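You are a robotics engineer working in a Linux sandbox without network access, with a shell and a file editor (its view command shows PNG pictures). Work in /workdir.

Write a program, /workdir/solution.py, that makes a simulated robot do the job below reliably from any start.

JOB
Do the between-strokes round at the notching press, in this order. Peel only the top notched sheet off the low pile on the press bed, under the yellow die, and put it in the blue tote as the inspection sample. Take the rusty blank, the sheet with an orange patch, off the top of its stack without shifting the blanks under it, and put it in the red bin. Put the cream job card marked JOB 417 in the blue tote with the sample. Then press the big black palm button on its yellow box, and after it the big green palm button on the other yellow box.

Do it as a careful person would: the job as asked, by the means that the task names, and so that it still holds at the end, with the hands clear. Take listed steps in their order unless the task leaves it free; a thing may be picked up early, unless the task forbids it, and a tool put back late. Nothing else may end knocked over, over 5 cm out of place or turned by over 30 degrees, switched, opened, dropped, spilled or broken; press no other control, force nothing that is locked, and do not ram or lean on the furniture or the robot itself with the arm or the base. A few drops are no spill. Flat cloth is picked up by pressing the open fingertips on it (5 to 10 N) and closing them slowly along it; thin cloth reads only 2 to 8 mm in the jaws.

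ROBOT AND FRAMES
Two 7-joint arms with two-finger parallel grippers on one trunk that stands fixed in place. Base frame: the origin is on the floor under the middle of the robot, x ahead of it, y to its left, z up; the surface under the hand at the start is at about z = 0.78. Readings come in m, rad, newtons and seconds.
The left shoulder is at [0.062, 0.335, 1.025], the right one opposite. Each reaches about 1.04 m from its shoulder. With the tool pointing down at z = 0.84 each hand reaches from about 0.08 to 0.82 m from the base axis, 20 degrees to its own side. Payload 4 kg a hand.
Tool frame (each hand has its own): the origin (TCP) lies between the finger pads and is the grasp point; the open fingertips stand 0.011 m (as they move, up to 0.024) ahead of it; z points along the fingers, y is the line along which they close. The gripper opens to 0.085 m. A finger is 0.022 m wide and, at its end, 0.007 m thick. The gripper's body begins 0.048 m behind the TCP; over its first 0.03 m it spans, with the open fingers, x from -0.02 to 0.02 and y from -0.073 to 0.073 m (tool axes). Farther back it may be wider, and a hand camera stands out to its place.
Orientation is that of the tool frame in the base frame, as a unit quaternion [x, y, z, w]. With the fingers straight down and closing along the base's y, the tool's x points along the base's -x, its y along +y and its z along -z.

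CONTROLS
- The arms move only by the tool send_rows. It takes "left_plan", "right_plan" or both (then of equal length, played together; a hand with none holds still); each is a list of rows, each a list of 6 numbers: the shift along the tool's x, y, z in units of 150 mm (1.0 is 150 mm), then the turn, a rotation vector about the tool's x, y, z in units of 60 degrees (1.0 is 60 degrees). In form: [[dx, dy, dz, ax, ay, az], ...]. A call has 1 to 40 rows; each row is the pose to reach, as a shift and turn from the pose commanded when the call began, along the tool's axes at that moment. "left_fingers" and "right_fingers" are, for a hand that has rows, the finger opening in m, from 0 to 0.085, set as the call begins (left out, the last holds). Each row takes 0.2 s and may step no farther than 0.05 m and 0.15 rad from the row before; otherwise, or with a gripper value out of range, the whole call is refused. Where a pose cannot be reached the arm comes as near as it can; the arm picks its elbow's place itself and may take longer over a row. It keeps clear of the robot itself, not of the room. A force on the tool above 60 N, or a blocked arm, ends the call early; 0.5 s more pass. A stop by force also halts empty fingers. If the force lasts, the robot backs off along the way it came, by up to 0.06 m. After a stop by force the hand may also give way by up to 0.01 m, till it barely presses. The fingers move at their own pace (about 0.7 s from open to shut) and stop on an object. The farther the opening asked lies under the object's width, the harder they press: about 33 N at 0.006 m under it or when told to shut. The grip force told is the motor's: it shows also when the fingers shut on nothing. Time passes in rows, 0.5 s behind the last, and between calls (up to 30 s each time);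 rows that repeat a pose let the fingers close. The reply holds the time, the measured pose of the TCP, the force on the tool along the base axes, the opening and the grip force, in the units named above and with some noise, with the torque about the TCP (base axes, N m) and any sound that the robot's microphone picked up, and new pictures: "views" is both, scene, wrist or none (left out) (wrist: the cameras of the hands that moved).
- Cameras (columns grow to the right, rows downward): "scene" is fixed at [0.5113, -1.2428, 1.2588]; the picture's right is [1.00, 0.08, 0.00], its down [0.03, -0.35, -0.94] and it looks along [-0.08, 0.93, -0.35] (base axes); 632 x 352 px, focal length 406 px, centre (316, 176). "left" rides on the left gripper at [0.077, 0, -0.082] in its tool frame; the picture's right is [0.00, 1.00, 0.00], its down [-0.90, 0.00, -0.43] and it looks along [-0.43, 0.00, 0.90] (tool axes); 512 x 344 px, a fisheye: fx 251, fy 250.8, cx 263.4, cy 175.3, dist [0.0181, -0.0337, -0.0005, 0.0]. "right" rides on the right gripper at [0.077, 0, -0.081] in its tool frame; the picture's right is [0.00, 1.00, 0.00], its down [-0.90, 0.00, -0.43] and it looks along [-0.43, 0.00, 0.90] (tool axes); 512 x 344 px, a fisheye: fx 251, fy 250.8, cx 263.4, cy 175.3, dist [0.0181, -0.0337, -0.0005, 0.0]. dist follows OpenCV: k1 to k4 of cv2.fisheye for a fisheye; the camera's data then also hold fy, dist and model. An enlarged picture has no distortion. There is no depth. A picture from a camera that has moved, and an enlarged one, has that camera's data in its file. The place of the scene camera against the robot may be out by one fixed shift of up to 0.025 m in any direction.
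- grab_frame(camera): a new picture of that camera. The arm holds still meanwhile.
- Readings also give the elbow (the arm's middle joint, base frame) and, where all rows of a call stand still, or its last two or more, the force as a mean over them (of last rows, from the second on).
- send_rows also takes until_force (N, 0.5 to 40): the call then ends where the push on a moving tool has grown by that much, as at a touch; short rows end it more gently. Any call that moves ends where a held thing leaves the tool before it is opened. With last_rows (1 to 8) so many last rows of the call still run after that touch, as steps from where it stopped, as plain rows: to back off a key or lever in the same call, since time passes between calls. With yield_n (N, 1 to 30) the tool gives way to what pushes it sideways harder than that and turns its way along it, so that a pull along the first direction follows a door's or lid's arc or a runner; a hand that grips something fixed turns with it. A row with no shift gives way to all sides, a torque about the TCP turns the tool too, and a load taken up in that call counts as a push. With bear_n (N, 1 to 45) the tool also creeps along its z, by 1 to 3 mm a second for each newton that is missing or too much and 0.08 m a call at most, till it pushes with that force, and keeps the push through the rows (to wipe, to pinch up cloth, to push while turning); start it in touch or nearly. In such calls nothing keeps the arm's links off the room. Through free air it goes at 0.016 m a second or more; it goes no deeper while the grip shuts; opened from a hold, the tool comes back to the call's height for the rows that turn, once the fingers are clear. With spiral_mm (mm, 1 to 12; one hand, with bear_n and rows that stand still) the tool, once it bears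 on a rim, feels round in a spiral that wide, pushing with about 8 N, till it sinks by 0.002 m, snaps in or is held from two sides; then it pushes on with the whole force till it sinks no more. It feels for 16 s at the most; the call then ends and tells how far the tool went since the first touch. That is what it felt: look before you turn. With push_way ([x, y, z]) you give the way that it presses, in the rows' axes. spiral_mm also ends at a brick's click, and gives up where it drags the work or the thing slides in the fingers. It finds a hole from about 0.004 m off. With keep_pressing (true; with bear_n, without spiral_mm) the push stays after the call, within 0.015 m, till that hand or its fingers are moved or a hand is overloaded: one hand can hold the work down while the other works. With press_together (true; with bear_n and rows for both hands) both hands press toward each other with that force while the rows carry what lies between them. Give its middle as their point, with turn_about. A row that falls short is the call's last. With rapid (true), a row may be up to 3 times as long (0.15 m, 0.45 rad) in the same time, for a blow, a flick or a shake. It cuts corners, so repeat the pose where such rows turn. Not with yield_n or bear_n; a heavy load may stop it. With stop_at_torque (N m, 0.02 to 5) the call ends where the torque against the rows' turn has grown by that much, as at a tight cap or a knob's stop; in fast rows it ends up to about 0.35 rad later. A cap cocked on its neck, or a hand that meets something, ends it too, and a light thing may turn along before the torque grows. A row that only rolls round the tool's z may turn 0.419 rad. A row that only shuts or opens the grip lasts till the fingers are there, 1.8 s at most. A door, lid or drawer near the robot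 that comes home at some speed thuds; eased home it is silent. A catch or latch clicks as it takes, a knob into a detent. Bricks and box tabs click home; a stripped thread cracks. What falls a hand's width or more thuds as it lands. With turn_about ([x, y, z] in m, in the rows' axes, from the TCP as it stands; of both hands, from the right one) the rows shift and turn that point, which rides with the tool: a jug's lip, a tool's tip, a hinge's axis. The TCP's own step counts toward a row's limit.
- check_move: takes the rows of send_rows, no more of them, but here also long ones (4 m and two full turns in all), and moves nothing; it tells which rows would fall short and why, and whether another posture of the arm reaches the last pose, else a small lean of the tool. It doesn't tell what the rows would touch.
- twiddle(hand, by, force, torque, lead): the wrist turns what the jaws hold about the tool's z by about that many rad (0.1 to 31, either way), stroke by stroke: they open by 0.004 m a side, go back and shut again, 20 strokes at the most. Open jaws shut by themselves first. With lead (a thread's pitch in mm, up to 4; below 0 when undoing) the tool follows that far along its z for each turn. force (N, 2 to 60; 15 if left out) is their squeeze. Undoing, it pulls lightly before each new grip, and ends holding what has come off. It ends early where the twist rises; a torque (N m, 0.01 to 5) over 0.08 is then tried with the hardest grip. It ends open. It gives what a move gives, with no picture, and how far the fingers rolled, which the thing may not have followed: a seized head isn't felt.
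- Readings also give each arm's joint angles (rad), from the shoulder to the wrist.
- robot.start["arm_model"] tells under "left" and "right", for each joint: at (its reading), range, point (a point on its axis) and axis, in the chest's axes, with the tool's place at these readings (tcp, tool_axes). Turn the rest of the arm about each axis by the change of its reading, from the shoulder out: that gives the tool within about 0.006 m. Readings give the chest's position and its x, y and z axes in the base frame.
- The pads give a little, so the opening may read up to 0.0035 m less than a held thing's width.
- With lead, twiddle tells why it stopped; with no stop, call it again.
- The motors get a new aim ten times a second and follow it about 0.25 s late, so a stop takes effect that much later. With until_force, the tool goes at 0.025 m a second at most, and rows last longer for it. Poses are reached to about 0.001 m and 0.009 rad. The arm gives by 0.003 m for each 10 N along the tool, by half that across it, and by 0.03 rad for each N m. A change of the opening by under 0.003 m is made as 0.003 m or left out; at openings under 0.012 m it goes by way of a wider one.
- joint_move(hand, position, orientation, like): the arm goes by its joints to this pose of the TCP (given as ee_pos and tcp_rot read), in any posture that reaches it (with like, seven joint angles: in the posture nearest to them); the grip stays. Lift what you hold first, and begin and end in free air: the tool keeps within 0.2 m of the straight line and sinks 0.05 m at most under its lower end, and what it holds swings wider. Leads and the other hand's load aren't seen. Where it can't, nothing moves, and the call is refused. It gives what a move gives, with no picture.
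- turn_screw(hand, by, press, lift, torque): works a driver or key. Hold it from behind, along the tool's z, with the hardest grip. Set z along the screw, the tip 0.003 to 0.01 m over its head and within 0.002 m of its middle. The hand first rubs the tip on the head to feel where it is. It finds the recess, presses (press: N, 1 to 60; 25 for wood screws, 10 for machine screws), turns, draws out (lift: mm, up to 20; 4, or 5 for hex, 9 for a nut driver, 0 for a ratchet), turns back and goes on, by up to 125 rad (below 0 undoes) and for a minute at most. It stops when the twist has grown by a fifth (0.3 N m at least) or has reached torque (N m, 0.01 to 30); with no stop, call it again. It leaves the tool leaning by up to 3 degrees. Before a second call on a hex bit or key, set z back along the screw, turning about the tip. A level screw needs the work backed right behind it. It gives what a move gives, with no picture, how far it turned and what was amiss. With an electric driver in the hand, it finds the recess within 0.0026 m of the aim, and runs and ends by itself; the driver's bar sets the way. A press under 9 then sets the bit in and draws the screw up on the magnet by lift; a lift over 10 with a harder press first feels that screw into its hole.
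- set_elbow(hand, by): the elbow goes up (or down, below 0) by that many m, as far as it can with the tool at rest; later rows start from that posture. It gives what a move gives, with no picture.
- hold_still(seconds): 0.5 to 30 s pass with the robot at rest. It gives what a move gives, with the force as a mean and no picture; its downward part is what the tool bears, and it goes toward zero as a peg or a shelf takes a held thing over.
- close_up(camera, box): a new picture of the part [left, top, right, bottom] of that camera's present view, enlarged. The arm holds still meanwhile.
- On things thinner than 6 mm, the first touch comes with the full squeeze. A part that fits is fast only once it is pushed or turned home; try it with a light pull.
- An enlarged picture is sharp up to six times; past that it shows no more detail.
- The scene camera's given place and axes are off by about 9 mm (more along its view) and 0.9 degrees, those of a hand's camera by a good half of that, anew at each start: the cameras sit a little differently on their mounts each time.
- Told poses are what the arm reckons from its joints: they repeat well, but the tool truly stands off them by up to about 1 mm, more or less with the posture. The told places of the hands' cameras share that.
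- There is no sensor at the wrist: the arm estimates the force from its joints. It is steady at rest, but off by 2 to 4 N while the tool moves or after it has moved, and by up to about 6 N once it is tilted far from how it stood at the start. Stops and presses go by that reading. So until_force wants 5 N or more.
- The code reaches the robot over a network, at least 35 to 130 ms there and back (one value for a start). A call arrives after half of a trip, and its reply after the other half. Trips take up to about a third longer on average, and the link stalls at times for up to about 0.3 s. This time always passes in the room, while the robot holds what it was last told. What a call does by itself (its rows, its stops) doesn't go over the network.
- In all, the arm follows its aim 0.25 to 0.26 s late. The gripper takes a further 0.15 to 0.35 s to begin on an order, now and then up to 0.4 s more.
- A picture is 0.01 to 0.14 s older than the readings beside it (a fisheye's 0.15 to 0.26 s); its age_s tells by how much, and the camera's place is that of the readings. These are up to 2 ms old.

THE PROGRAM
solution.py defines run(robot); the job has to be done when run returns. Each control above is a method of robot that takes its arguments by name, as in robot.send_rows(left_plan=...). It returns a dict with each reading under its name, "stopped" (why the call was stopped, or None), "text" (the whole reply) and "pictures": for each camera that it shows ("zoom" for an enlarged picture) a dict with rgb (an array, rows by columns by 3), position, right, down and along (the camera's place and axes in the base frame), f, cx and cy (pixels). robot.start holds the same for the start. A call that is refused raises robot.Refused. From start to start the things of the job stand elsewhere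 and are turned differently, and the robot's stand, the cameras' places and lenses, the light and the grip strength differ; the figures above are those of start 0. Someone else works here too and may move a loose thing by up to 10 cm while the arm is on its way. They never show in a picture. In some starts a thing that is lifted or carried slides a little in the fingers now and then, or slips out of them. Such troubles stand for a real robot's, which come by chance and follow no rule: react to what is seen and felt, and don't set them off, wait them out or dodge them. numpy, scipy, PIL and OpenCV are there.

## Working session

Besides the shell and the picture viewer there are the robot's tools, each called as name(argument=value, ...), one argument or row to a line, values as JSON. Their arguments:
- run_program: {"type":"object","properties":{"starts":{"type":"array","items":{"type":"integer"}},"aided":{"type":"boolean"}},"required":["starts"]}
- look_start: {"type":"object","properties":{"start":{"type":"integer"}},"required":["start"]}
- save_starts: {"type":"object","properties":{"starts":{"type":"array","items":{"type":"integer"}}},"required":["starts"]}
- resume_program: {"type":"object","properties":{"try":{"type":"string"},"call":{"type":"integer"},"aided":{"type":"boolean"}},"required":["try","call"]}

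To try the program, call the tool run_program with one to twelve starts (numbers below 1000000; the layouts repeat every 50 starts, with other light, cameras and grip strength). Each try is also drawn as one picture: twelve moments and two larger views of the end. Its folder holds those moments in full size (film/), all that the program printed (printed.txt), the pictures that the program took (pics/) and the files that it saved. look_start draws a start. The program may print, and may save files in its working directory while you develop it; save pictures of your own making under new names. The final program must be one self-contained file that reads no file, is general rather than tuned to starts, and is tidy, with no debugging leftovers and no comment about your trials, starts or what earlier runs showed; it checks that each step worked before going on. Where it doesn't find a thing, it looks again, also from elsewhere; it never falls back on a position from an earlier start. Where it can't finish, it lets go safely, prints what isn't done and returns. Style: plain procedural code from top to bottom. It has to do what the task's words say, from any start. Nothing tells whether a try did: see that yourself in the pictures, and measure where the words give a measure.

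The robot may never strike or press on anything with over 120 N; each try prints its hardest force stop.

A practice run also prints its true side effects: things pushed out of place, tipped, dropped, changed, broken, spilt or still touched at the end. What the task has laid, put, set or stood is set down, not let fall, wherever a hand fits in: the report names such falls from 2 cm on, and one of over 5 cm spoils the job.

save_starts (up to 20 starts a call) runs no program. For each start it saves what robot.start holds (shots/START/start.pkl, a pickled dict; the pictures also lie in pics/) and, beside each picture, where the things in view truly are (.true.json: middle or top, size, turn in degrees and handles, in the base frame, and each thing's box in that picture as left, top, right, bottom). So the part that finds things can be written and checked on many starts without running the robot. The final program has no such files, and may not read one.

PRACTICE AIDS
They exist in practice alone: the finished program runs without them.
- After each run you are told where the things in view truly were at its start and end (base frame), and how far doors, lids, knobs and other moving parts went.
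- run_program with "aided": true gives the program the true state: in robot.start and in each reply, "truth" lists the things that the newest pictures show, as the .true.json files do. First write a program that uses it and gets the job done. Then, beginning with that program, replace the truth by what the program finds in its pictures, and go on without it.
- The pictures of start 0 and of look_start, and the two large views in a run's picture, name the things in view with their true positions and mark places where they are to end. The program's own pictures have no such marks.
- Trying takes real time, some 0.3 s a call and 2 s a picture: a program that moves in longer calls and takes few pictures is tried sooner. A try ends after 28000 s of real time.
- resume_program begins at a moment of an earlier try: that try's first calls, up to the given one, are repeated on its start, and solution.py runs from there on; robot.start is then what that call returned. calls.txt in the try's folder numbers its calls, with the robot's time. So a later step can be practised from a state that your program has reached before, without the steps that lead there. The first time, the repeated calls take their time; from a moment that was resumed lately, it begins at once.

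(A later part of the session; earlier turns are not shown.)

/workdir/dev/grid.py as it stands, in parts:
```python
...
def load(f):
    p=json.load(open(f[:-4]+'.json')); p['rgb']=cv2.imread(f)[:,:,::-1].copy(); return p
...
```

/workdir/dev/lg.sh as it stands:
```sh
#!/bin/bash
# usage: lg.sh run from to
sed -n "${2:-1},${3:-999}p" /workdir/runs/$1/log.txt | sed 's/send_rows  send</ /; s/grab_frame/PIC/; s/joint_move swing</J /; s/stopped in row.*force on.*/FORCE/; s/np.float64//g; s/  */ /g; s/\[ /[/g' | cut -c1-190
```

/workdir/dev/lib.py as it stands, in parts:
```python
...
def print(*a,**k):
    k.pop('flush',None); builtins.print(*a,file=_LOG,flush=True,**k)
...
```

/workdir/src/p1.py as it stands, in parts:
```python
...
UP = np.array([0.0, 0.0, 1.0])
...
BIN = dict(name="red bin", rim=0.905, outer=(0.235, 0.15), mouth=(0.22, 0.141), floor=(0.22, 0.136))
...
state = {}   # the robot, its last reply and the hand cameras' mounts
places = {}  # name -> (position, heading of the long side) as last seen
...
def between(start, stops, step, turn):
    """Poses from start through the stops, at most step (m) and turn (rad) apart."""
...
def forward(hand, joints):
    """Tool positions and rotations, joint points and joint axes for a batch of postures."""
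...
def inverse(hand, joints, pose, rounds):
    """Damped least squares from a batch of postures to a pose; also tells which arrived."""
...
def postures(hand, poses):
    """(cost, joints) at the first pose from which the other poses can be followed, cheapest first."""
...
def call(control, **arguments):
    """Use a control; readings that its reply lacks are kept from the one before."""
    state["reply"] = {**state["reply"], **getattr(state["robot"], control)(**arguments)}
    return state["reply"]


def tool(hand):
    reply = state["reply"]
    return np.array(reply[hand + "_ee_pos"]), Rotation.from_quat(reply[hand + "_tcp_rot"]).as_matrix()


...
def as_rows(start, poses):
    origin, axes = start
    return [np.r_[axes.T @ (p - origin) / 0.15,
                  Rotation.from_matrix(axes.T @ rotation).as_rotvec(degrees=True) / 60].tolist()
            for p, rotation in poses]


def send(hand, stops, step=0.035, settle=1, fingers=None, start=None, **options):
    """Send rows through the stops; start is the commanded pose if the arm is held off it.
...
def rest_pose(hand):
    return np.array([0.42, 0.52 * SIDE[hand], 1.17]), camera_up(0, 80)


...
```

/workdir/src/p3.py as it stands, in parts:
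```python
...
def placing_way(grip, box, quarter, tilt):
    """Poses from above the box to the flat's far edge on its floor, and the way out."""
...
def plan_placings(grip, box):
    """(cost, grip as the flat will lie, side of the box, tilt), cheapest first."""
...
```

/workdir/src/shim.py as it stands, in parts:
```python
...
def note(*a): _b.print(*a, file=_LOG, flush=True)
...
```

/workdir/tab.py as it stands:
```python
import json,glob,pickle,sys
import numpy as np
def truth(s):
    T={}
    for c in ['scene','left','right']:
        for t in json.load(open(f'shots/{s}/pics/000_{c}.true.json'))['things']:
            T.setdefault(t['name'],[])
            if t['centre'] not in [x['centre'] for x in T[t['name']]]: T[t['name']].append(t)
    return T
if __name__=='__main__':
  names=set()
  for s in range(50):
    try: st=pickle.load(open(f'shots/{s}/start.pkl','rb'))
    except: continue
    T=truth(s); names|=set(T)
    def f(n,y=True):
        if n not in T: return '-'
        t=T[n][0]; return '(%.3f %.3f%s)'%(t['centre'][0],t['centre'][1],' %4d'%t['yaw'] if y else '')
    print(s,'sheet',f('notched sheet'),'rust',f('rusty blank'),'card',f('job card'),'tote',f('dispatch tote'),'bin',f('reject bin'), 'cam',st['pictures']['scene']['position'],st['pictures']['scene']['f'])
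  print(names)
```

```bash
cd /workdir && for s in 91 92 52 99; do echo == $s; dev/lg.sh 019_start$s | tail -14; done; cat dev/offline.py
```

```text
== 91
 REFUSED joint_move it found no way there; nothing moved
 REFUSED joint_move it found no way there; nothing moved
 REFUSED joint_move it found no way there; nothing moved
 REFUSED joint_move it found no way there; nothing moved
 REFUSED joint_move it found no way there; nothing moved
 37 94.3 r J travel<put [0.4203 -0.5205 1.1701] F [0. 0.5 -1.5] w 0.0007 30.6 [0.5 0.4 1.7 1.4 2.6 -1.7 -2.1] 
 REFUSED joint_move it found no way there; nothing moved
 REFUSED joint_move it found no way there; nothing moved
 REFUSED joint_move it found no way there; nothing moved
 REFUSED joint_move it found no way there; nothing moved
 REFUSED joint_move it found no way there; nothing moved
 REFUSED joint_move it found no way there; nothing moved
 REFUSED joint_move it found no way there; nothing moved
FAILED the right arm found no way to its work
== 92
 REFUSED joint_move it found no way there; nothing moved
 REFUSED joint_move it found no way there; nothing moved
 REFUSED joint_move it found no way there; nothing moved
 REFUSED joint_move it found no way there; nothing moved
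 REFUSED joint_move it found no way there; nothing moved
 66 150.2 l J travel<put [0.4198 0.5196 1.1698] F [-0.1 -1. -1.2] w 0.0009 25.8 [1.5 -0.3 1.7 1.4 0.3 1.6 0.2] 
 REFUSED joint_move it found no way there; nothing moved
 REFUSED joint_move it found no way there; nothing moved
 REFUSED joint_move it found no way there; nothing moved
 REFUSED joint_move it found no way there; nothing moved
 REFUSED joint_move it found no way there; nothing moved
 REFUSED joint_move it found no way there; nothing moved
 REFUSED joint_move it found no way there; nothing moved
FAILED the left arm found no way to its work
== 52
 TRUE rusty blank [0.347, 0.249, 0.986] -87.0 tilt 80
 69 155.2 l move<put [0.3713 0.2219 0.9067] F [0.1 1. -1.1] w 0.0008 30.9 
 70 157.9 l touch<put [0.3714 0.2218 0.8911] F [0.9 1.1 -0.6] w 0.0008 31.8 the force on the tool change
 71 157.9 l PIC find_box<put [0.3714 0.2218 0.8911] F [0.9 1.1 -0.6] w 0.0008 31.8 
 TRUE rusty blank [0.381, 0.25, 0.843] -87.0 tilt 78
 72 159.9 l put [0.3717 0.222 0.8911] F [0.5 1.1 -0.3] w 0.0159 0.1 
 73 162.9 l move<put [0.3632 0.222 1.0362] F [2.1 2.3 -0.5] w 0.0159 0.0 
 74 164.4 l move<put [0.3398 0.221 1.1699] F [0.8 1.5 -0.1] w 0.0159 0.1 
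 75 164.4 l PIC find_box<put [0.3398 0.221 1.1699] F [0.8 1.5 -0.1] w 0.0159 0.1 
 TRUE rusty blank [0.329, 0.247, 0.784] -87.0 tilt 0
GRIP {'angle': 180.0, 'length': 0.076, 'width': 0.127, 'depth': 0.021, 'pitch': 46, 'roll': -1, 'skew': 0, 'offset': 0.0, 'hand': 'right'} [(5.45), (5.76), (6.42), (6.6), (7.08)]
 76 184.7 l J travel<use_only [0.42 0.52 1.1704] F [0.7 0.3 -0.4] w 0.0159 0.0 [1.5 -0.4 1.6 1.4 0.4 1.6 0.1] 
 77 185.6 r J travel<take [0.42 -0.5205 1.1702] F [0.7 -0.3 -1.3] w 0.0159 0.1 [0.5 0.4 1.7 1.4 2.6 -1.7 -2.1] 
FAILED the right arm found no way to its work
== 99
 TRUE rusty blank [0.349, 0.366, 0.985] -9.0 tilt 80
 69 163.9 l move<put [0.3785 0.3599 0.8995] F [1.3 0.7 -0.6] w 0.0008 36.6 
 70 166.4 l touch<put [0.3779 0.3609 0.8857] F [1.6 1.3 0.4] w 0.0008 35.8 the force on the tool change
 71 166.4 l PIC find_box<put [0.3779 0.3609 0.8857] F [1.6 1.3 0.4] w 0.0008 35.8 
 TRUE rusty blank [0.354, 0.386, 0.839] -9.0 tilt 66
 72 168.3 l put [0.3779 0.3609 0.8857] F [1.8 0.6 0.3] w 0.016 0.2 
 73 171.3 l move<put [0.3748 0.3412 1.0279] F [1.1 1.6 0.4] w 0.016 0.0 
 74 173.1 l move<put [0.3768 0.3522 1.1699] F [1.6 2.3 -0.9] w 0.016 0.0 
 75 173.1 l PIC find_box<put [0.3768 0.3522 1.1699] F [1.6 2.3 -0.9] w 0.016 0.0 
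 TRUE rusty blank [0.349, 0.351, 0.784] -9.0 tilt 0
GRIP {'angle': 180.0, 'length': 0.076, 'width': 0.127, 'depth': 0.021, 'pitch': 46, 'roll': -1, 'skew': 0, 'offset': 0.0, 'hand': 'right'} [(4.96), (5.0), (5.05), (5.14), (5.28), (5.57), (5.
 76 194.0 l J travel<use_only [0.4201 0.5197 1.17 ] F [0.3 1.4 2.2] w 0.016 0.0 [1.5 -0.4 1.6 1.4 0.3 1.6 0.2] 
 77 195.0 r J travel<take [0.4203 -0.5199 1.1704] F [-1.1 -0.4 -0.7] w 0.016 0.0 [-1.4 0.8 -2. 1.3 -2.3 -1.8 2.8] 
FAILED the right arm found no way to its work
import sys,pickle,types,time
sys.path.insert(0,'/workdir')
from tab import truth
exec(''.join(open('/workdir/src/'+f).read() for f in ['p1.py','p2_truth.py','p3.py']))
note=lambda *a:None
for s in map(int,sys.argv[1:]) if sys.argv[1:] else range(50):
    st=pickle.load(open(f'/workdir/shots/{s}/start.pkl','rb')); state.update(robot=types.SimpleNamespace(start=st),reply=dict(st)); places.clear()
    for h in SIDE: state['reply'][h+'_joint angles']=postures(h,[rest_pose(h)])[0][1]
    T={'truth':[t for v in truth(s).values() for t in v]}
    for n in ["blue tote","red bin","black","green","job card","notched sheet","rusty blank"]: from_truth(n,T)
    if 'black' not in places: places['black']=(places['notched sheet'][0]+[-0.284,0.183,0.07],0)
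    out=[]; t0=time.time()
    for flat,box in ((SHEET,TOTE),(BLANK,BIN),(CARD,TOTE)):
        o=plan_grips(flat,box,flat['hands'],flat['edges'],flat['slide'])
        if not o: out.append('NONE'); continue
        c,g,_=o[0]; p=plan_placings(g,box)[0]; c-=p[0]
        out.append('%s%4d p%d s%3d o%3d r%2d c%.1f>t%d f%d c%.1f'%(g['hand'][0],g['angle'],g['pitch'],g['skew'],g['offset']*1000,g['roll'],c,p[3],p[1]['roll']!=g['roll'],p[0]))
    print('%2d'%s,' | '.join(out),'%.0fs'%(time.time()-t0),flush=True)
```

```bash
cd /workdir && dev/lg.sh 019_start92 | grep -v REFUSED | grep -E " J |GRIP|PUT" ; echo; dev/lg.sh 019_start91 | grep -v REFUSED | grep -E " J |GRIP|PUT"; tail -25 runs/019_start92/calls.txt | cut -c1-330; cat src/t1.py
```

```text
 1 12.7 l J travel<survey [0.4201 0.2798 1.1201] F [0. -0.6 -0.3] w 0.0851 0.0 [0.9 0.1 0.8 1.5 -0. 1.5 -1.7] 
 3 16.8 l J travel<survey [0.4704 0.2199 1.1696] F [-1.3 -0.4 -1.4] w 0.0851 0.1 [1. -0.1 0.5 1.7 0.3 1.1 -0.5] 
 5 22.3 l J travel<survey [0.42 0.3999 1.0995] F [0.4 -1.1 1.2] w 0.0851 0.0 [1.8 -0.5 1.5 1.6 0.4 1.6 1.1] 
 7 25.5 l J travel<survey [0.4197 0.5197 1.1697] F [-0.7 -0.7 -1.2] w 0.0851 0.0 [1.5 -0.3 1.7 1.4 0.2 1.5 0.3] 
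 9 29.0 r J travel<survey [0.4199 -0.2796 1.1205] F [-1. -1.7 0.9] w 0.0851 0.0 [0.8 0.1 0.7 1.5 -0. 1.5 -1.7] 
 11 33.1 r J travel<survey [0.4697 -0.2201 1.1704] F [0.6 0.6 -0.1] w 0.0851 0.0 [1. -0.1 0.6 1.7 0.3 1.1 -0.5] 
 13 38.6 r J travel<survey [0.4202 -0.3999 1.1001] F [-0.9 -0.3 0.4] w 0.0851 0.1 [1.8 -0.5 1.5 1.6 0.4 1.6 1.1] 
 15 41.8 r J travel<survey [0.4198 -0.5204 1.1697] F [0.4 -2.3 -1. ] w 0.0851 0.1 [1.5 -0.3 1.8 1.4 0.2 1.5 0.3] 
GRIP {'angle': 13.0, 'length': 0.12, 'width': 0.185, 'depth': 0.031, 'pitch': 44, 'roll': -1, 'skew': 0, 'offset': -0.02775, 'hand': 'right'} [(4.24), (4.71)]
 17 47.1 r J travel<take [0.6202 -0.1836 1.1293] F [-0.6 0.4 -0.4] w 0.0851 0.1 [0.8 0.4 0.9 1.3 -0.5 1.2 0.3] 
PUT 1 62 True [(1.93), (2.13), (3.03), (3.18), (3.23), (3.38), (3.83), (4.03)]
 36 87.3 r J travel<put [0.3052 -0.6432 1.1697] F [1.3 -0.3 -2.3] w 0.0009 25.3 [0.2 0.3 1.4 1.4 -0.1 1.6 -2.3] 
GRIP {'angle': 0.0, 'length': 0.12, 'width': 0.185, 'depth': 0.031, 'pitch': 41, 'roll': -1, 'skew': 0, 'offset': -0.02775, 'hand': 'left'} [(4.88), (5.55), (5.59)]
 47 110.7 r J travel<use_only [0.42 -0.52 1.1699] F [-0.6 -1.3 -1.2] w 0.0161 0.0 [1.5 -0.4 1.6 1.4 0.4 1.6 0.1] 
 48 114.4 l J travel<take [0.5659 0.2835 1.1298] F [-0.1 -0.3 -0.5] w 0.0851 0.1 [2.3 -0.6 1.5 1.5 0.8 1.4 -0.7] 
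PUT 1 66 True [(3.36), (3.57)]
 66 150.2 l J travel<put [0.4198 0.5196 1.1698] F [-0.1 -1. -1.2] w 0.0009 25.8 [1.5 -0.3 1.7 1.4 0.3 1.6 0.2] 

 1 13.1 l J travel<survey [0.42 0.2798 1.1202] F [-0.4 1.2 -2. ] w 0.0851 0.0 [0.8 0.1 0.7 1.5 -0. 1.5 -1.7] 
 3 17.5 l J travel<survey [0.4701 0.2204 1.1697] F [-1.9 -0.8 -3.2] w 0.0851 0.0 [0.9 -0.1 0.5 1.7 0.3 1.1 -0.5] 
 5 23.1 l J travel<survey [0.4204 0.4001 1.1005] F [-0.8 -0.1 -1.1] w 0.0851 0.0 [1.8 -0.5 1.5 1.6 0.4 1.6 1.1] 
 7 26.5 l J travel<survey [0.4197 0.5207 1.17 ] F [-0.5 0.7 -0.9] w 0.0851 0.0 [1.5 -0.3 1.8 1.4 0.2 1.5 0.3] 
 9 29.4 r J travel<survey [0.4201 -0.2794 1.1194] F [-0.2 -0.7 0.6] w 0.0851 0.2 [0.4 0.1 0.2 1.5 0.1 1.5 -1.7] 
 11 34.1 r J travel<survey [0.4693 -0.2198 1.17 ] F [0.2 -0.5 0.1] w 0.0851 0.0 [0.5 -0.1 0.1 1.6 0.2 1.1 -0.4] 
 13 41.4 r J travel<survey [0.4197 -0.4002 1.0999] F [0.7 0.8 -0.4] w 0.0851 0.0 [-0. 0.1 0.3 1.6 -0.1 1.5 1.7] 
 15 45.5 r J travel<survey [0.4203 -0.5199 1.1696] F [0.5 0.1 0.2] w 0.0851 0.1 [-0.1 0.1 0.5 1.4 -0.2 1.5 0.6] 
GRIP {'angle': 13.0, 'length': 0.12, 'width': 0.185, 'depth': 0.031, 'pitch': 47, 'roll': 1, 'skew': 55, 'offset': -0.0148, 'hand': 'right'} [(9.38)]
 17 51.1 r J travel<take [0.6201 -0.1333 1.1299] F [1. -0.2 -0.2] w 0.0851 0.0 [-0.1 0.4 -0.7 1.2 0.4 1.1 -0.4] 
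PUT 1 62 True [(3.33), (3.53)]
 37 94.3 r J travel<put [0.4203 -0.5205 1.1701] F [0. 0.5 -1.5] w 0.0007 30.6 [0.5 0.4 1.7 1.4 2.6 -1.7 -2.1] 
42 94.3 s grab_frame
43 96.3 s send_rows
44 99.3 s send_rows
45 101.0 s send_rows
46 101.1 s grab_frame
47 110.7 s joint_move
48 114.4 s joint_move
49 116.0 s send_rows
50 116.1 s grab_frame
51 118.3 s send_rows
52 120.5 s send_rows
53 121.7 s send_rows
54 124.8 s send_rows
55 125.8 s send_rows
56 127.3 s send_rows
57 127.4 s grab_frame
58 132.2 s send_rows
59 133.9 s send_rows
60 135.7 s send_rows
61 136.9 s send_rows
62 138.7 s send_rows
63 142.8 s send_rows
64 144.0 s send_rows
65 145.9 s send_rows
66 150.2 s joint_move
def run(robot):
    state.update(robot=robot, reply=robot.start, mounts={})
    note(list(robot.start.keys()))
    hand="right"; flat=CARD
    places["job card"]=(np.array([0.319,-0.029,0.812]),-90)
    grip={'angle': 180.0, 'length': 0.076, 'width': 0.127, 'depth': 0.021, 'pitch': 46, 'roll': -1, 'skew': 0, 'offset': 0.0, 'hand': 'right'}
    def show():
        r=call("grab_frame",camera="scene")
        note("      ",[(t["name"][:4],t["centre"],t["yaw"],t["tilt"]) for t in r["truth"] if t["name"] in ("job card","sanding block")])
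    at, angle, length, _ = facing(flat, grip["angle"])
    way = pinch_way(grip, at, angle)
    show()
    move(hand, [raised(tool(hand), 0.04)] + way[:2], fingers=jaw_gape(grip))
    move(hand, way[2:3], step=0.01)
    sink = touch(hand, way[3], 0.003, 0.007) - flat["preload"]
    pressed = raised(way[3], sink)
    send(hand, [pressed], settle=2)
    send(hand, [pressed], start=pressed, fingers=0, settle=2)
    arc = []
    for share in np.arange(1, 6) / 5:
        far_edge = at + heading(angle) * (length / 2 - 0.012 * share) + (sink * (1 - share) + 0.01 * share) * UP
        arc.append(grip_pose(grip, far_edge, angle, grip["pitch"] * share, grip["pitch"]))
    send(hand, arc, start=pressed); show()
    move(hand,[raised(tool(hand),0.02),raised(tool(hand),0.05)]); show()
    t=[t for t in state["reply"]["truth"] if t["name"]=="job card"][0]; p,R=tool(hand); note("depth", 0.024-((R.T@(t["centre"]-p))[2]-0.038))
```

View /workdir/runs/019_start92/film.png

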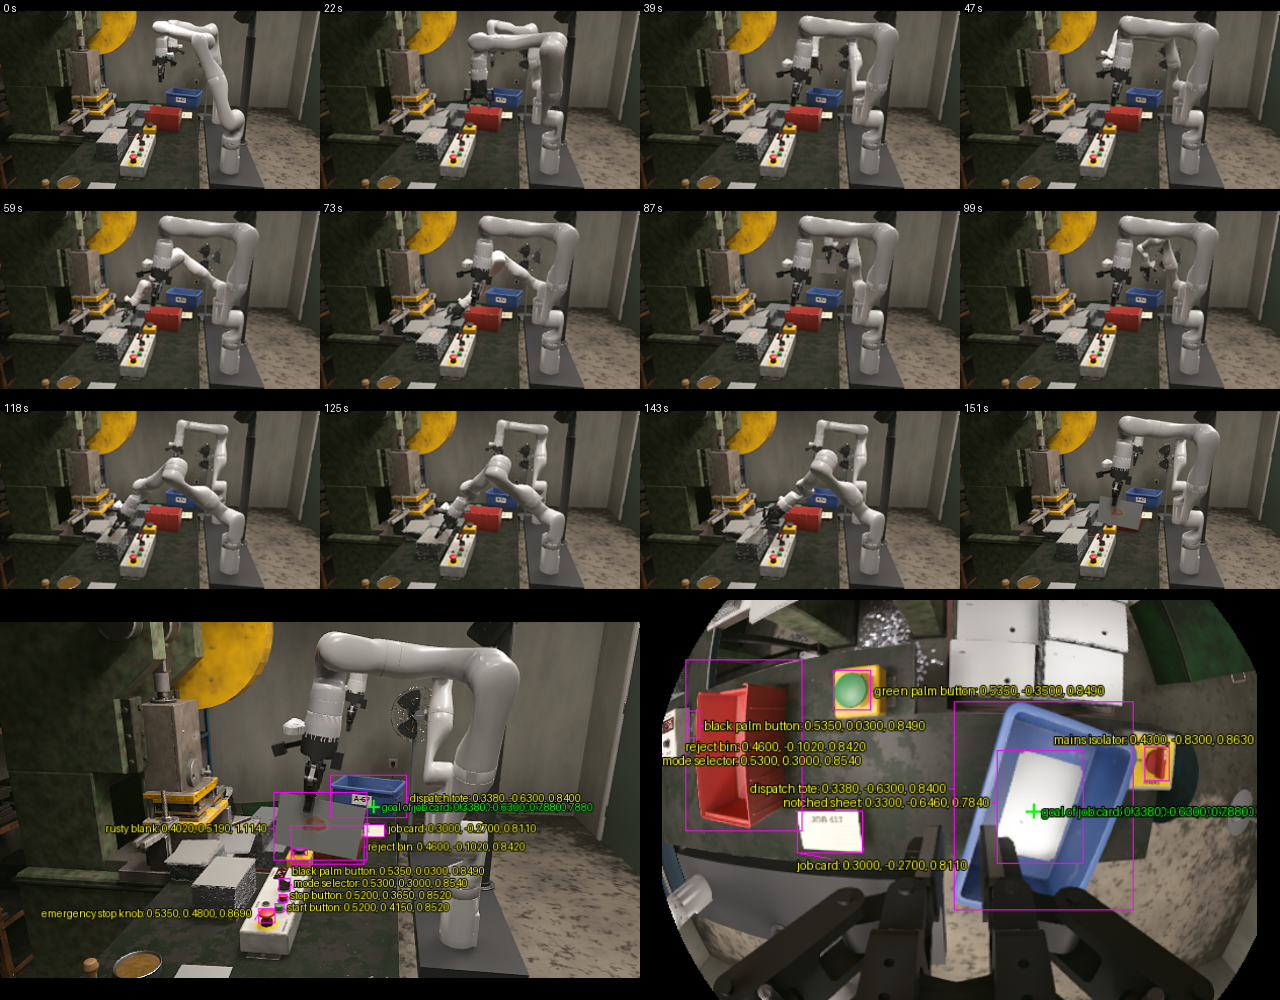

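```bash
cd /workdir && cat > src/t2.py <<'EOF'
def run(robot):
    state.update(robot=robot, reply=robot.start, mounts={})
    hand="left"
    places["red bin"]=(np.array([0.46,-0.102,0.842]),YAW)
    places["black"]=(np.array([0.535,0.03,0.857]),0)
    grip={'angle': 0.0, 'length': 0.12, 'width': 0.185, 'depth': 0.031, 'pitch': 41, 'roll': -1, 'skew': 0, 'offset': -0.02775, 'hand': 'left'}
    options=plan_placings(grip,BIN)
    for c,held,q,tilt in options:
        way=placing_way(held,BIN,q,tilt)
        note(c,held["roll"],q,tilt,way[0][0],way[0][1])
        ps=postures(hand,way)
        for c,j in ps[:4]: note("   ",round(c,2),j.round(2))
    c,held,q,tilt=options[0]
    way=placing_way(held,BIN,q,tilt)
    note("now",tool(hand),state["reply"]["left_joint angles"])
    r=robot.check_move(left_plan=as_rows(tool(hand),between(tool(hand),way[:1],0.1,0.4)))
    note(r["text"])
    for dz in (0,-0.05,-0.1):
        try:
            call("joint_move",hand=hand,position=(way[0][0]+dz*UP).tolist(),orientation=Rotation.from_matrix(way[0][1]).as_quat().tolist())
            break
        except robot.Refused as e: pass
EOF
python3 - <<'EOF'
import sys; sys.path.insert(0,'/workdir')
from tab import truth
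t=truth(42); print([ (k,v[0]['centre'],v[0].get('yaw')) for k,v in t.items() if k in('reject bin',)])
EOF
```

```text
[('reject bin', [0.46, -0.102, 0.842], 84.0)]
```

```bash
cd /workdir && sed -i 's/YAW/174.0/' src/t2.py && cat src/p1.py src/p2_truth.py src/p3.py src/shim.py src/t2.py > solution.py
```

```text
(no output)
```

resume_program(
  try="019_start92",
  call=65,
  aided=true,
)

```text
start 92: the program ran to its end; ended at 147 s after 4 calls; force stops 0; side effects: blank stained is still touched; picture: runs/020_start92/film.png
truly, at the start (base frame, m): notched sheet middle [0.819, -0.153, 0.787], turned -77.0 degrees; dispatch tote middle [0.338, -0.63, 0.84], turned 164.0 degrees; rusty blank middle [0.702, 0.284, 0.88], turned -90.0 degrees; reject bin middle [0.46, -0.102, 0.842], turned 84.0 degrees; job card middle [0.3, -0.27, 0.811], turned -90.0 degrees; black palm button middle [0.535, 0.03, 0.849], slid to -0.0 (shut 0.0, open 0.006); green palm button middle [0.535, -0.35, 0.849], slid to -0.0 (shut 0.0, open 0.006); counter reset button middle [0.515, 0.205, 0.852], slid to -0.0 (shut 0.0, open 0.005); mode selector middle [0.53, 0.3, 0.854], turned to 0.0 degrees (shut 0.0, open 60.0); sanding block middle [0.3, -0.27, 0.795], turned -90.0 degrees
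truly, at the end (base frame, m): notched sheet middle [0.33, -0.646, 0.784], turned 166.0 degrees; dispatch tote middle [0.338, -0.63, 0.84], turned 164.0 degrees; rusty blank middle [0.641, 0.281, 1.082], turned -92.0 degrees; reject bin middle [0.46, -0.102, 0.842], turned 84.0 degrees; job card middle [0.3, -0.27, 0.811], turned -90.0 degrees; black palm button middle [0.535, 0.03, 0.849], slid to -0.0 (shut 0.0, open 0.006); green palm button middle [0.535, -0.35, 0.849], slid to -0.0 (shut 0.0, open 0.006); steel blank middle [0.702, 0.283, 0.879], turned -91.0 degrees; steel blank middle [0.701, 0.283, 0.879], turned -91.0 degrees; steel blank middle [0.701, 0.285, 0.876], turned -91.0 degrees; steel blank middle [0.701, 0.285, 0.876], turned -92.0 degrees; strapped blank bundle middle [0.703, 0.286, 0.859], turned -92.0 degrees; mode selector middle [0.53, 0.3, 0.854], turned to 0.0 degrees (shut 0.0, open 60.0); counter reset button middle [0.515, 0.205, 0.852], slid to -0.0 (shut 0.0, open 0.005); strapped blank bundle middle [0.703, 0.286, 0.828], turned -92.0 degrees; stop button middle [0.52, 0.365, 0.852], slid to -0.0 (shut 0.0, open 0.005)
truly, parts that move: black palm button slides from 0 (shut) to 6 (open) mm: -0 at the start, -0 to -0 on the way, -0 at the end; green palm button slides from 0 (shut) to 6 (open) mm: -0 at the start, -0 to -0 on the way, -0 at the end; counter reset button slides from 0 (shut) to 5 (open) mm: -0 at the start, -0 to -0 on the way, -0 at the end; mode selector turns from 0 (shut) to 60 (open) degrees: 0 at the start, 0 to 0 on the way, 0 at the end; stop button slides from 0 (shut) to 5 (open) mm: -0 at the start, -0 to -0 on the way, -0 at the end; start button slides from 0 (shut) to 5 (open) mm: -0 at the start, -0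 to -0 on the way, -0 at the end; emergency stop knob slides from 0 (shut) to 8 (open) mm: 0 at the start, 0 to 0 on the way, 0 at the end; mains isolator turns from 0 (shut) to 90 (open) degrees: 90 at the start, 90 to 90 on the way, 90 at the end
```

```bash
cd /workdir && cat runs/020_start92/log.txt | cut -c1-600
```

```text
3.3551863139247966 -1 1 66 [ 0.4317 -0.1054  1.17  ] [[-0.9945  0.1029 -0.0182]
 [ 0.1045  0.9794 -0.1727]
 [ 0.     -0.1736 -0.9848]]
    1.62 [ 0.71  0.62 -0.23  0.61  0.01  1.79  2.36]
    1.88 [ 0.83  0.61  0.12  0.62 -0.21  1.8   2.45]
    2.13 [ 0.5   0.77 -1.16  0.6   0.69  1.88  2.1 ]
    2.44 [ 0.48  0.81 -1.34  0.6   0.84  1.92  2.05]
3.573498984749788 -1 1 78 [ 0.4317 -0.1054  1.17  ] [[-0.9945  0.1029 -0.0182]
 [ 0.1045  0.9794 -0.1727]
 [ 0.     -0.1736 -0.9848]]
    1.62 [ 0.71  0.62 -0.23  0.61  0.01  1.79  2.36]
    1.74 [ 0.83  0.61  0.12  0.62 -0.21  1.8   2.45]
    2.13 [ 0.5   0.77 -1.16  0.6   0.69  1.88  2.1 ]
    2.16 [-2.63 -0.66  2.4   0.64  0.34  1.8   2.25]
now (array([0.6199, 0.2557, 1.1302]), array([[-0.0305, -0.9128,  0.4073],
       [-0.9987,  0.011 , -0.05  ],
       [ 0.0412, -0.4083, -0.9119]])) [2.464, -0.717, 1.524, 1.347, 0.99, 1.431, 0.82]
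left hand would fall short: row 4, 5 (row 4: joint 1 at its end (1 is at the shoulder); short by 0.039 m and 0.157 rad; another posture of the arm reaches the last pose)
   REFUSED joint_move it found no way there; nothing moved
   REFUSED joint_move it found no way there; nothing moved
   REFUSED joint_move it found no way there; nothing moved
```

```bash
cd /workdir && cat > src/t2.py <<'EOF'
def run(robot):
    state.update(robot=robot, reply=robot.start, mounts={})
    hand="left"
    def jm(p,R,**k):
        try:
            call("joint_move",hand=hand,position=list(map(float,p)),orientation=Rotation.from_matrix(R).as_quat().tolist(),**k); return True
        except robot.Refused as e: note("     at",p); return False
    R=np.array([[-0.9945,0.1029,-0.0182],[0.1045,0.9794,-0.1727],[0,-0.1736,-0.9848]]); R=Rotation.from_matrix(R).as_matrix()
    for y in (0.3,0.2,0.1,0.0,-0.05,-0.1):
        jm([0.43,y,1.17],R)
    for y in (0.0,-0.05,-0.1):
        jm([0.43,y,1.1],R)
    note("rows")
    send(hand,[(np.array([0.43,-0.105,1.17]),R)])
    note(state["reply"]["left_joint angles"])
    note(state["reply"]["text"])
    jm([0.43,-0.105,1.12],R)
    jm([0.43,0.1,1.12],R)
EOF
cat src/p1.py src/p2_truth.py src/p3.py src/shim.py src/t2.py > solution.py
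```

```text
(no output)
```

resume_program(
  try="019_start92",
  call=65,
)

```text
start 92: the program ran to its end; ended at 158 s after 12 calls; force stops 0; side effects: blank stained is still touched; picture: runs/021_start92/film.png
truly, at the start (base frame, m): notched sheet middle [0.819, -0.153, 0.787], turned -77.0 degrees; dispatch tote middle [0.338, -0.63, 0.84], turned 164.0 degrees; rusty blank middle [0.702, 0.284, 0.88], turned -90.0 degrees; reject bin middle [0.46, -0.102, 0.842], turned 84.0 degrees; job card middle [0.3, -0.27, 0.811], turned -90.0 degrees; black palm button middle [0.535, 0.03, 0.849], slid to -0.0 (shut 0.0, open 0.006); green palm button middle [0.535, -0.35, 0.849], slid to -0.0 (shut 0.0, open 0.006); counter reset button middle [0.515, 0.205, 0.852], slid to -0.0 (shut 0.0, open 0.005); mode selector middle [0.53, 0.3, 0.854], turned to 0.0 degrees (shut 0.0, open 60.0); sanding block middle [0.3, -0.27, 0.795], turned -90.0 degrees
truly, at the end (base frame, m): notched sheet middle [0.33, -0.646, 0.784], turned 166.0 degrees; dispatch tote middle [0.338, -0.63, 0.84], turned 164.0 degrees; rusty blank middle [0.456, 0.088, 1.07], turned 174.0 degrees; reject bin middle [0.46, -0.102, 0.842], turned 84.0 degrees; job card middle [0.3, -0.27, 0.811], turned -90.0 degrees; black palm button middle [0.535, 0.03, 0.849], slid to -0.0 (shut 0.0, open 0.006); green palm button middle [0.535, -0.35, 0.849], slid to -0.0 (shut 0.0, open 0.006); counter reset button middle [0.515, 0.205, 0.852], slid to -0.0 (shut 0.0, open 0.005); mode selector middle [0.53, 0.3, 0.854], turned to 0.0 degrees (shut 0.0, open 60.0); stop button middle [0.52, 0.365, 0.852], slid to -0.0 (shut 0.0, open 0.005); steel blank middle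 [0.702, 0.283, 0.879], turned -91.0 degrees; steel blank middle [0.701, 0.283, 0.879], turned -91.0 degrees; steel blank middle [0.701, 0.283, 0.878], turned -91.0 degrees; steel blank middle [0.701, 0.285, 0.876], turned -92.0 degrees; steel blank middle [0.701, 0.285, 0.876], turned -91.0 degrees; strapped blank bundle middle [0.703, 0.286, 0.859], turned -92.0 degrees
truly, parts that move: black palm button slides from 0 (shut) to 6 (open) mm: -0 at the start, -0 to -0 on the way, -0 at the end; green palm button slides from 0 (shut) to 6 (open) mm: -0 at the start, -0 to -0 on the way, -0 at the end; counter reset button slides from 0 (shut) to 5 (open) mm: -0 at the start, -0 to -0 on the way, -0 at the end; mode selector turns from 0 (shut) to 60 (open) degrees: 0 at the start, 0 to 0 on the way, 0 at the end; stop button slides from 0 (shut) to 5 (open) mm: -0 at the start, -0 to -0 on the way, -0 at the end; start button slides from 0 (shut) to 5 (open) mm: -0 at the start, -0 to -0 on the way, -0 at the end; emergency stop knob slides from 0 (shut) to 8 (open) mm: 0 at the start, 0 to 0 on the way, 0 at the end; mains isolator turns from 0 (shut) to 90 (open) degrees: 90 at the start, 90 to 90 on the way, 90 at the end
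```

```bash
cd /workdir && cat runs/021_start92/log.txt | cut -c1-400
```

```text
  1 151.6 l joint_move jm [0.4297 0.2998 1.1702] F [-0.1 -1.1 -1.3] w 0.0009 25.7 [ 2.2 -0.7  1.3  1.3  0.5  1.8  2.5] 
  2 153.0 l joint_move jm [0.43   0.2001 1.1703] F [-1.  -0.2 -1.4] w 0.0009 25.5 [ 2.4 -0.6  1.4  1.3  0.5  1.8  2.4] 
  3 154.6 l joint_move jm [0.4302 0.1    1.1701] F [ 0.1 -0.3 -1.7] w 0.0009 25.7 [ 2.8 -0.6  1.5  1.2  0.5  1.7  2.2] 
   REFUSED joint_move it found no way there; nothing moved
     at [0.43, 0.0, 1.17]
   REFUSED joint_move it found no way there; nothing moved
     at [0.43, -0.05, 1.17]
   REFUSED joint_move it found no way there; nothing moved
     at [0.43, -0.1, 1.17]
   REFUSED joint_move it found no way there; nothing moved
     at [0.43, 0.0, 1.1]
   REFUSED joint_move it found no way there; nothing moved
     at [0.43, -0.05, 1.1]
   REFUSED joint_move it found no way there; nothing moved
     at [0.43, -0.1, 1.1]
rows
  4 156.1 l send_rows  send [0.4303 0.0174 1.1705] F [-1.2 -0.1 -1.6] w 0.0009 25.4  
[3.063, -0.646, 1.66, 1.066, 0.599, 1.766, 2.114]
clock: 156.1
left_ee_pos: [0.4303, 0.0174, 1.1705]
left_tcp_rot: [0.052, 0.995, -0.088, -0.003]
left_wrist_force: [-1.2, -0.1, -1.6]
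left_ft_torque: [0.09, -0.12, -0.03]
left_width: 0.0009
left_grip_force: 25.4
left_joint angles: [3.063, -0.646, 1.66, 1.066, 0.599, 1.766, 2.114]
left_elbow: [0.3081, 0.337, 1.3649]
left hand out of reach, approached as far as the arm can: row 3 (row 3: joint 1 at its end (1 is at the shoulder); short by 0.02 m and 0.0 rad)
right_ee_pos: [0.42, -0.52, 1.17]
right_tcp_rot: [0.996, 0.0, 0.087, -0.002]
right_wrist_force: [-1.4, -0.8, -1.6]
right_ft_torque: [-0.14, -0.16, 0.09]
right_width: 0.0161
right_grip_force: 0.0
right_joint angles: [1.491, -0.384, 1.567, 1.382, 0.361, 1.574, 0.145]
right_elbow: [0.0601, -0.482, 1.4168]
left joints allow a turn about the tool's z of: [1.047, -5.236]
chest position: [-0.0001, 0.0, 1.0246]
chest axes: [[1.0, -0.0001, 0.0], [0.0001, 1.0, 0.0], [0.0, 0.0, 1.0]]
   REFUSED joint_move it found no way there; nothing moved
     at [0.43, -0.105, 1.12]
  5 157.8 l joint_move jm [0.4298 0.1008 1.1198] F [-0.3 -1.9 -0.6] w 0.0009 25.9 [ 2.7 -0.7  1.5  1.4  0.6  1.6  2.2] 
```

```bash
cd /workdir && cat > /tmp/a.py <<'EOF'
import sys,pickle,types,time
sys.path.insert(0,'/workdir')
exec(''.join(open('/workdir/src/'+f).read() for f in ['p1.py','p2_truth.py','p3.py']))
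np.set_printoptions(precision=3,suppress=True,linewidth=200)
st=pickle.load(open(f'/workdir/shots/42/start.pkl','rb')); state.update(robot=types.SimpleNamespace(start=st),reply=dict(st))
print(st['arm_model']['left'])
for a in ([1.5,-0.3,1.7,1.4,0.3,1.6,0.2],[2.464, -0.717, 1.524, 1.347, 0.99, 1.431, 0.82],[2.8,-0.6,1.5,1.2,0.5,1.7,2.2]):
    b=[0.71,0.62,-0.23,0.61,0.01,1.79,2.36]
    tcp,R,pts,_=forward('left',np.linspace(a,b,7))
    print(np.hstack([tcp,np.linalg.norm(tcp-np.linspace(tcp[0],tcp[-1],7),axis=1)[:,None],R[:,2,2:],pts[:,3],pts[:,5]]))
EOF
python3 /tmp/a.py
```

```text
{'at': [0.40771, 0.38938, -0.26738, 1.13394, 0.09966, 1.63153, 2.4932], 'range': [[-3.05433, 3.05433], [-2.19911, 2.19911], [-3.05433, 3.05433], [0.03491, 2.53073], [-3.05433, 3.05433], [-2.04204, 2.04204], [-3.05433, 3.05433]], 'point': [[0.06, 0.33, -0.1284], [0.0621, 0.3349, 0.0], [0.138, 0.3091, 0.1946], [0.2074, 0.2724, 0.3899], [0.3692, 0.1415, 0.403], [0.4533, 0.0774, 0.4093], [0.4529, 0.0772, 0.2418]], 'axis': [[0.0, 0.0, -1.0], [0.3966, 0.918, 0.0], [0.3485, -0.1506, 0.9251], [0.6069, 0.7885, -0.1003], [0.7947, -0.6041, 0.0597], [0.6052, 0.7961, -0.0009], [-0.0013, -0.0001, -1.0]], 'slides': [False, False, False, False, False, False, False], 'tcp': [0.4528, 0.0772, 0.0998], 'tool_axes': [[-1.0, 0.0016, 0.0013], [0.0016, 1.0, -0.0001], [-0.0013, -0.0001, -1.0]]}
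[[ 0.397  0.525  1.162  0.    -0.995  0.064  0.449  1.429  0.368  0.518  1.47 ]
 [ 0.436  0.432  1.247  0.09  -0.96   0.059  0.386  1.442  0.357  0.397  1.544]
 [ 0.461  0.311  1.291  0.136 -0.923  0.071  0.325  1.446  0.351  0.267  1.577]
 [ 0.473  0.183  1.29   0.138 -0.916  0.098  0.27   1.44   0.354  0.146  1.574]
 [ 0.471  0.064  1.256  0.108 -0.942  0.139  0.224  1.424  0.369  0.048  1.548]
 [ 0.456 -0.034  1.209  0.058 -0.98   0.191  0.192  1.4    0.396 -0.018  1.512]
 [ 0.434 -0.106  1.173  0.    -0.984  0.248  0.176  1.368  0.438 -0.05   1.477]]
[[ 0.62   0.256  1.13   0.    -0.911  0.279  0.492  1.346  0.494  0.272  1.412]
 [ 0.559  0.26   1.289  0.168 -0.815  0.178  0.485  1.398  0.383  0.294  1.542]
 [ 0.478  0.203  1.385  0.262 -0.742  0.1    0.43   1.432  0.274  0.242  1.614]
 [ 0.419  0.103  1.4    0.273 -0.745  0.067  0.347  1.445  0.216  0.141  1.631]
 [ 0.399 -0.001  1.346  0.212 -0.831  0.086  0.259  1.439  0.23   0.033  1.603]
 [ 0.409 -0.074  1.255  0.11  -0.943  0.153  0.196  1.413  0.311 -0.041  1.547]
 [ 0.434 -0.106  1.173  0.    -0.984  0.248  0.176  1.368  0.438 -0.05   1.477]]
[[ 0.413  0.059  1.186  0.    -0.968  0.283  0.397  1.376  0.42   0.136  1.485]
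 [ 0.381  0.083  1.305  0.137 -0.911  0.187  0.423  1.415  0.321  0.196  1.587]
 [ 0.329  0.063  1.369  0.218 -0.862  0.105  0.391  1.439  0.218  0.174  1.636]
 [ 0.297  0.004  1.372  0.232 -0.859  0.065  0.321  1.446  0.167  0.094  1.638]
 [ 0.31  -0.063  1.323  0.188 -0.904  0.081  0.241  1.436  0.193 -0.001  1.603]
 [ 0.361 -0.104  1.246  0.103 -0.965  0.149  0.184  1.41   0.292 -0.061  1.545]
 [ 0.434 -0.106  1.173  0.    -0.984  0.248  0.176  1.368  0.438 -0.05   1.477]]
```

```bash
cd /workdir && cat > src/t2.py <<'EOF'
def run(robot):
    state.update(robot=robot, reply=robot.start, mounts={})
    hand="left"
    def jm(p,R,**k):
        try:
            call("joint_move",hand=hand,position=list(map(float,p)),orientation=Rotation.from_matrix(R).as_quat().tolist(),**k); return True
        except robot.Refused as e: note("     at",p,k); return False
    def like(p,R,seed):
        j,ok=inverse(hand,np.array([seed]),(np.array(p),R),30); note("   want",j[0].round(2),ok); return j[0].tolist()
    R=np.array([[-0.9945,0.1029,-0.0182],[0.1045,0.9794,-0.1727],[0,-0.1736,-0.9848]]); R=Rotation.from_matrix(R).as_matrix()
    p,Q=rest_pose(hand)
    jm(p,Q,like=like(p,Q,[-0.3,0.3,0,1.4,0,1.5,0]))
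    p=[0.43,-0.105,1.17]
    if not jm(p,R,like=like(p,R,[0.71,0.62,-0.23,0.61,0.01,1.79,2.36])):
        for y in (0.3,0.2,0.1,0.0,-0.05,-0.1):
            p=[0.43,y,1.17]; jm(p,R,like=like(p,R,[0.71,0.62,-0.0,0.61,0.01,1.79,2.36]))
    send(hand,[(np.array([0.43,-0.105,1.17]),R)])
    note(state["reply"]["left_joint angles"])
    send(hand,[(np.array([0.43,-0.105,1.10]),R)])
    note(state["reply"]["left_joint angles"])
    send(hand,[(np.array([0.43,0.4,1.17]),R)])
    note(state["reply"]["left_joint angles"])
    send(hand,[(np.array([0.43,-0.105,1.17]),R)])
    note(state["reply"]["left_joint angles"])
EOF
cat src/p1.py src/p2_truth.py src/p3.py src/shim.py src/t2.py > solution.py
```

```text
(no output)
```

resume_program(
  try="019_start92",
  call=66,
)

```text
start 92: the program ran to its end; ended at 161 s after 13 calls; force stops 0; side effects: blank stained is still touched; picture: runs/022_start92/film.png
truly, at the start (base frame, m): notched sheet middle [0.819, -0.153, 0.787], turned -77.0 degrees; dispatch tote middle [0.338, -0.63, 0.84], turned 164.0 degrees; rusty blank middle [0.702, 0.284, 0.88], turned -90.0 degrees; reject bin middle [0.46, -0.102, 0.842], turned 84.0 degrees; job card middle [0.3, -0.27, 0.811], turned -90.0 degrees; black palm button middle [0.535, 0.03, 0.849], slid to -0.0 (shut 0.0, open 0.006); green palm button middle [0.535, -0.35, 0.849], slid to -0.0 (shut 0.0, open 0.006); counter reset button middle [0.515, 0.205, 0.852], slid to -0.0 (shut 0.0, open 0.005); mode selector middle [0.53, 0.3, 0.854], turned to 0.0 degrees (shut 0.0, open 60.0); sanding block middle [0.3, -0.27, 0.795], turned -90.0 degrees
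truly, at the end (base frame, m): notched sheet middle [0.33, -0.646, 0.784], turned 166.0 degrees; dispatch tote middle [0.338, -0.63, 0.84], turned 164.0 degrees; rusty blank middle [0.458, 0.239, 1.12], turned 174.0 degrees; reject bin middle [0.46, -0.102, 0.842], turned 84.0 degrees; job card middle [0.3, -0.27, 0.811], turned -90.0 degrees; black palm button middle [0.535, 0.03, 0.849], slid to -0.0 (shut 0.0, open 0.006); green palm button middle [0.535, -0.35, 0.849], slid to -0.0 (shut 0.0, open 0.006); counter reset button middle [0.515, 0.205, 0.852], slid to -0.0 (shut 0.0, open 0.005); mode selector middle [0.53, 0.3, 0.854], turned to 0.0 degrees (shut 0.0, open 60.0); stop button middle [0.52, 0.365, 0.852], slid to -0.0 (shut 0.0, open 0.005); start button middle [0.52, 0.415, 0.852], slid to -0.0 (shut 0.0, open 0.005); emergency stop knob middle [0.535, 0.48, 0.869], slid to 0.0 (shut 0.0, open 0.008); steel blank middle [0.702, 0.283, 0.879], turned -91.0 degrees; steel blank middle [0.701, 0.283, 0.879], turned -91.0 degrees; steel blank middle [0.701, 0.283, 0.878], turned -91.0 degrees; steel blank middle [0.701, 0.285, 0.876], turned -91.0 degrees
truly, parts that move: black palm button slides from 0 (shut) to 6 (open) mm: -0 at the start, -0 to -0 on the way, -0 at the end; green palm button slides from 0 (shut) to 6 (open) mm: -0 at the start, -0 to -0 on the way, -0 at the end; counter reset button slides from 0 (shut) to 5 (open) mm: -0 at the start, -0 to -0 on the way, -0 at the end; mode selector turns from 0 (shut) to 60 (open) degrees: 0 at the start, 0 to 0 on the way, 0 at the end; emergency stop knob slides from 0 (shut) to 8 (open) mm: 0 at the start, 0 to 0 on the way, 0 at the end; start button slides from 0 (shut) to 5 (open) mm: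 -0 at the start, -0 to -0 on the way, -0 at the end; stop button slides from 0 (shut) to 5 (open) mm: -0 at the start, -0 to -0 on the way, -0 at the end; mains isolator turns from 0 (shut) to 90 (open) degrees: 90 at the start, 90 to 90 on the way, 90 at the end
```

```bash
cd /workdir && cat runs/022_start92/log.txt | cut -c1-400
```

```text
   want [-0.54  0.11  0.03  1.36 -0.1   1.53  0.56] [ True]
   REFUSED joint_move it found no way there; nothing moved
     at [0.42 0.52 1.17] {'like': [-0.5357841089720964, 0.1130628358602944, 0.02707092718265854, 1.3555486466786777, -0.09587574845049185, 1.5251717957890365, 0.5597267359248251]}
   want [ 0.71  0.62 -0.23  0.63  0.01  1.79  2.36] [ True]
   REFUSED joint_move it found no way there; nothing moved
     at [0.43, -0.105, 1.17] {'like': [0.7125742097083602, 0.6151380478498403, -0.23047655376108267, 0.6251829878393049, 0.009799172855787472, 1.7893196925335768, 2.3553659678999987]}
   want [-0.42  0.18 -0.45  1.3  -0.1   1.7   3.05] [False]
   REFUSED joint_move it found no way there; nothing moved
     at [0.43, 0.3, 1.17] {'like': [-0.4179693178170547, 0.1801166807425053, -0.45112724889858286, 1.2954512788561403, -0.09529883595204616, 1.697308550552553, 3.05433]}
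   want [ 0.19  0.17 -0.    1.29 -0.17  1.67  3.03] [ True]
   REFUSED joint_move it found no way there; nothing moved
     at [0.43, 0.2, 1.17] {'like': [0.19477555118512876, 0.16989333750427132, -0.003233509965848453, 1.288138764528638, -0.17399215561289785, 1.66575123797391, 3.0302408785958015]}
   want [ 0.39  0.25 -0.06  1.19 -0.15  1.65  2.78] [ True]
   REFUSED joint_move it found no way there; nothing moved
     at [0.43, 0.1, 1.17] {'like': [0.39255308403286143, 0.2510040782413363, -0.06187788850815248, 1.1852051254926372, -0.14905103260012348, 1.6451872986024978, 2.7786290767956086]}
   want [ 0.58  0.39 -0.1   0.99 -0.11  1.67  2.57] [ True]
   REFUSED joint_move it found no way there; nothing moved
     at [0.43, 0.0, 1.17] {'like': [0.5780523049446362, 0.38860507621180235, -0.09517529244493952, 0.9907763174036383, -0.11220563861217539, 1.6700562724628645, 2.5654229767208085]}
   want [ 0.67  0.48 -0.09  0.85 -0.1   1.71  2.48] [ True]
   REFUSED joint_move it found no way there; nothing moved
     at [0.43, -0.05, 1.17] {'like': [0.6681447136964273, 0.47969732295891615, -0.09444344308099, 0.8475651556783069, -0.09660568769104376, 1.7101705886432763, 2.4780991210371455]}
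   want [ 0.75  0.59 -0.09  0.65 -0.08  1.78  2.4 ] [ True]
   REFUSED joint_move it found no way there; nothing moved
     at [0.43, -0.1, 1.17] {'like': [0.7524736156736298, 0.5932692550870433, -0.08781989429353902, 0.653027427643555, -0.08396811992382196, 1.781179281153607, 2.4014773145129706]}
  1 154.5 l send_rows  send [0.4274 0.0718 1.1699] F [-0.7 -0.4 -1.7] w 0.0009 25.7  
  2 155.3 l send_rows  send [0.4256 0.0711 1.1698] F [ 0.2 -0.5 -1.9] w 0.0009 25.5  
[3.049, -0.461, 2.046, 1.1, 0.332, 1.759, -3.067]
  3 156.1 l send_rows  send [0.4256 0.0706 1.1684] F [-0.6 -0.8 -2.2] w 0.0009 25.7  
[3.061, -0.452, 2.079, 1.101, 0.314, 1.754, -3.061]
  4 158.8 l send_rows  send [0.4305 0.4001 1.1701] F [-0.9 -1.3 -1.2] w 0.0009 25.4  
[2.136, -0.257, 2.258, 1.274, 0.031, 1.745, -2.896]
  5 161.0 l send_rows  send [0.4306 0.2522 1.1701] F [-1.9 -0.1 -1.6] w 0.0009 25.5  
[3.058, -0.145, 3.049, 1.321, -0.169, 1.684, -3.061]
```

```bash
cd /workdir && cat > src/t2.py <<'EOF'
def run(robot):
    state.update(robot=robot, reply=robot.start, mounts={})
    hand="left"
    def go(j):
        now=np.array(state["reply"]["left_joint angles"]); j=np.array(j,float)
        tcp,R,pts,_=forward(hand,np.linspace(now,j,21))
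        d=tcp[-1]-tcp[0]; u=np.clip((tcp-tcp[0])@d/(d@d+1e-9),0,1)
        note("TRY",j,"to",tcp[-1].round(2),"dev %.3f sink %.3f rise %.3f"%(np.linalg.norm(tcp-tcp[0]-u[:,None]*d,axis=1).max(),min(tcp[0,2],tcp[-1,2])-tcp[:,2].min(),tcp[:,2].max()-max(tcp[0,2],tcp[-1,2])))
        try:
            call("joint_move",hand=hand,position=tcp[-1].tolist(),orientation=Rotation.from_matrix(R[-1]).as_quat().tolist(),like=j.tolist()); return True
        except robot.Refused as e: return False
    go([-0.3,0.15,0,1.35,0,1.55,0.4])
    go([0.75,0.59,-0.09,0.65,-0.08,1.78,0.4])
    go([0.75,0.59,-0.09,0.65,-0.08,1.78,1.4])
    go([0.75,0.59,-0.09,0.65,-0.08,1.78,2.0])
    go([0.75,0.59,-0.09,0.65,-0.08,1.78,2.4])
    go([0.75,0.59,-0.09,0.65,-0.08,1.78,2.8])
    go([-0.3,0.15,0,1.35,0,1.55,0.4])
    go([0.75,0.59,-0.09,0.65,-0.08,1.78,2.4])
    go([-0.3,0.15,0,1.35,0,1.55,-2.4])
    go([-0.3,0.15,0,1.35,0,1.55,2.4])
    go([0.8,-0.1,0.8,1.4,0.2,1.55,0.2])
    go([1.5,-0.3,1.7,1.4,0.3,1.6,0.2])
    go([0.8,0.1,0.8,1.2,0.2,1.6,1.2])
    go([0.75,0.59,-0.09,0.65,-0.08,1.78,2.4])
EOF
cat src/p1.py src/p2_truth.py src/p3.py src/shim.py src/t2.py > solution.py
```

```text
(no output)
```

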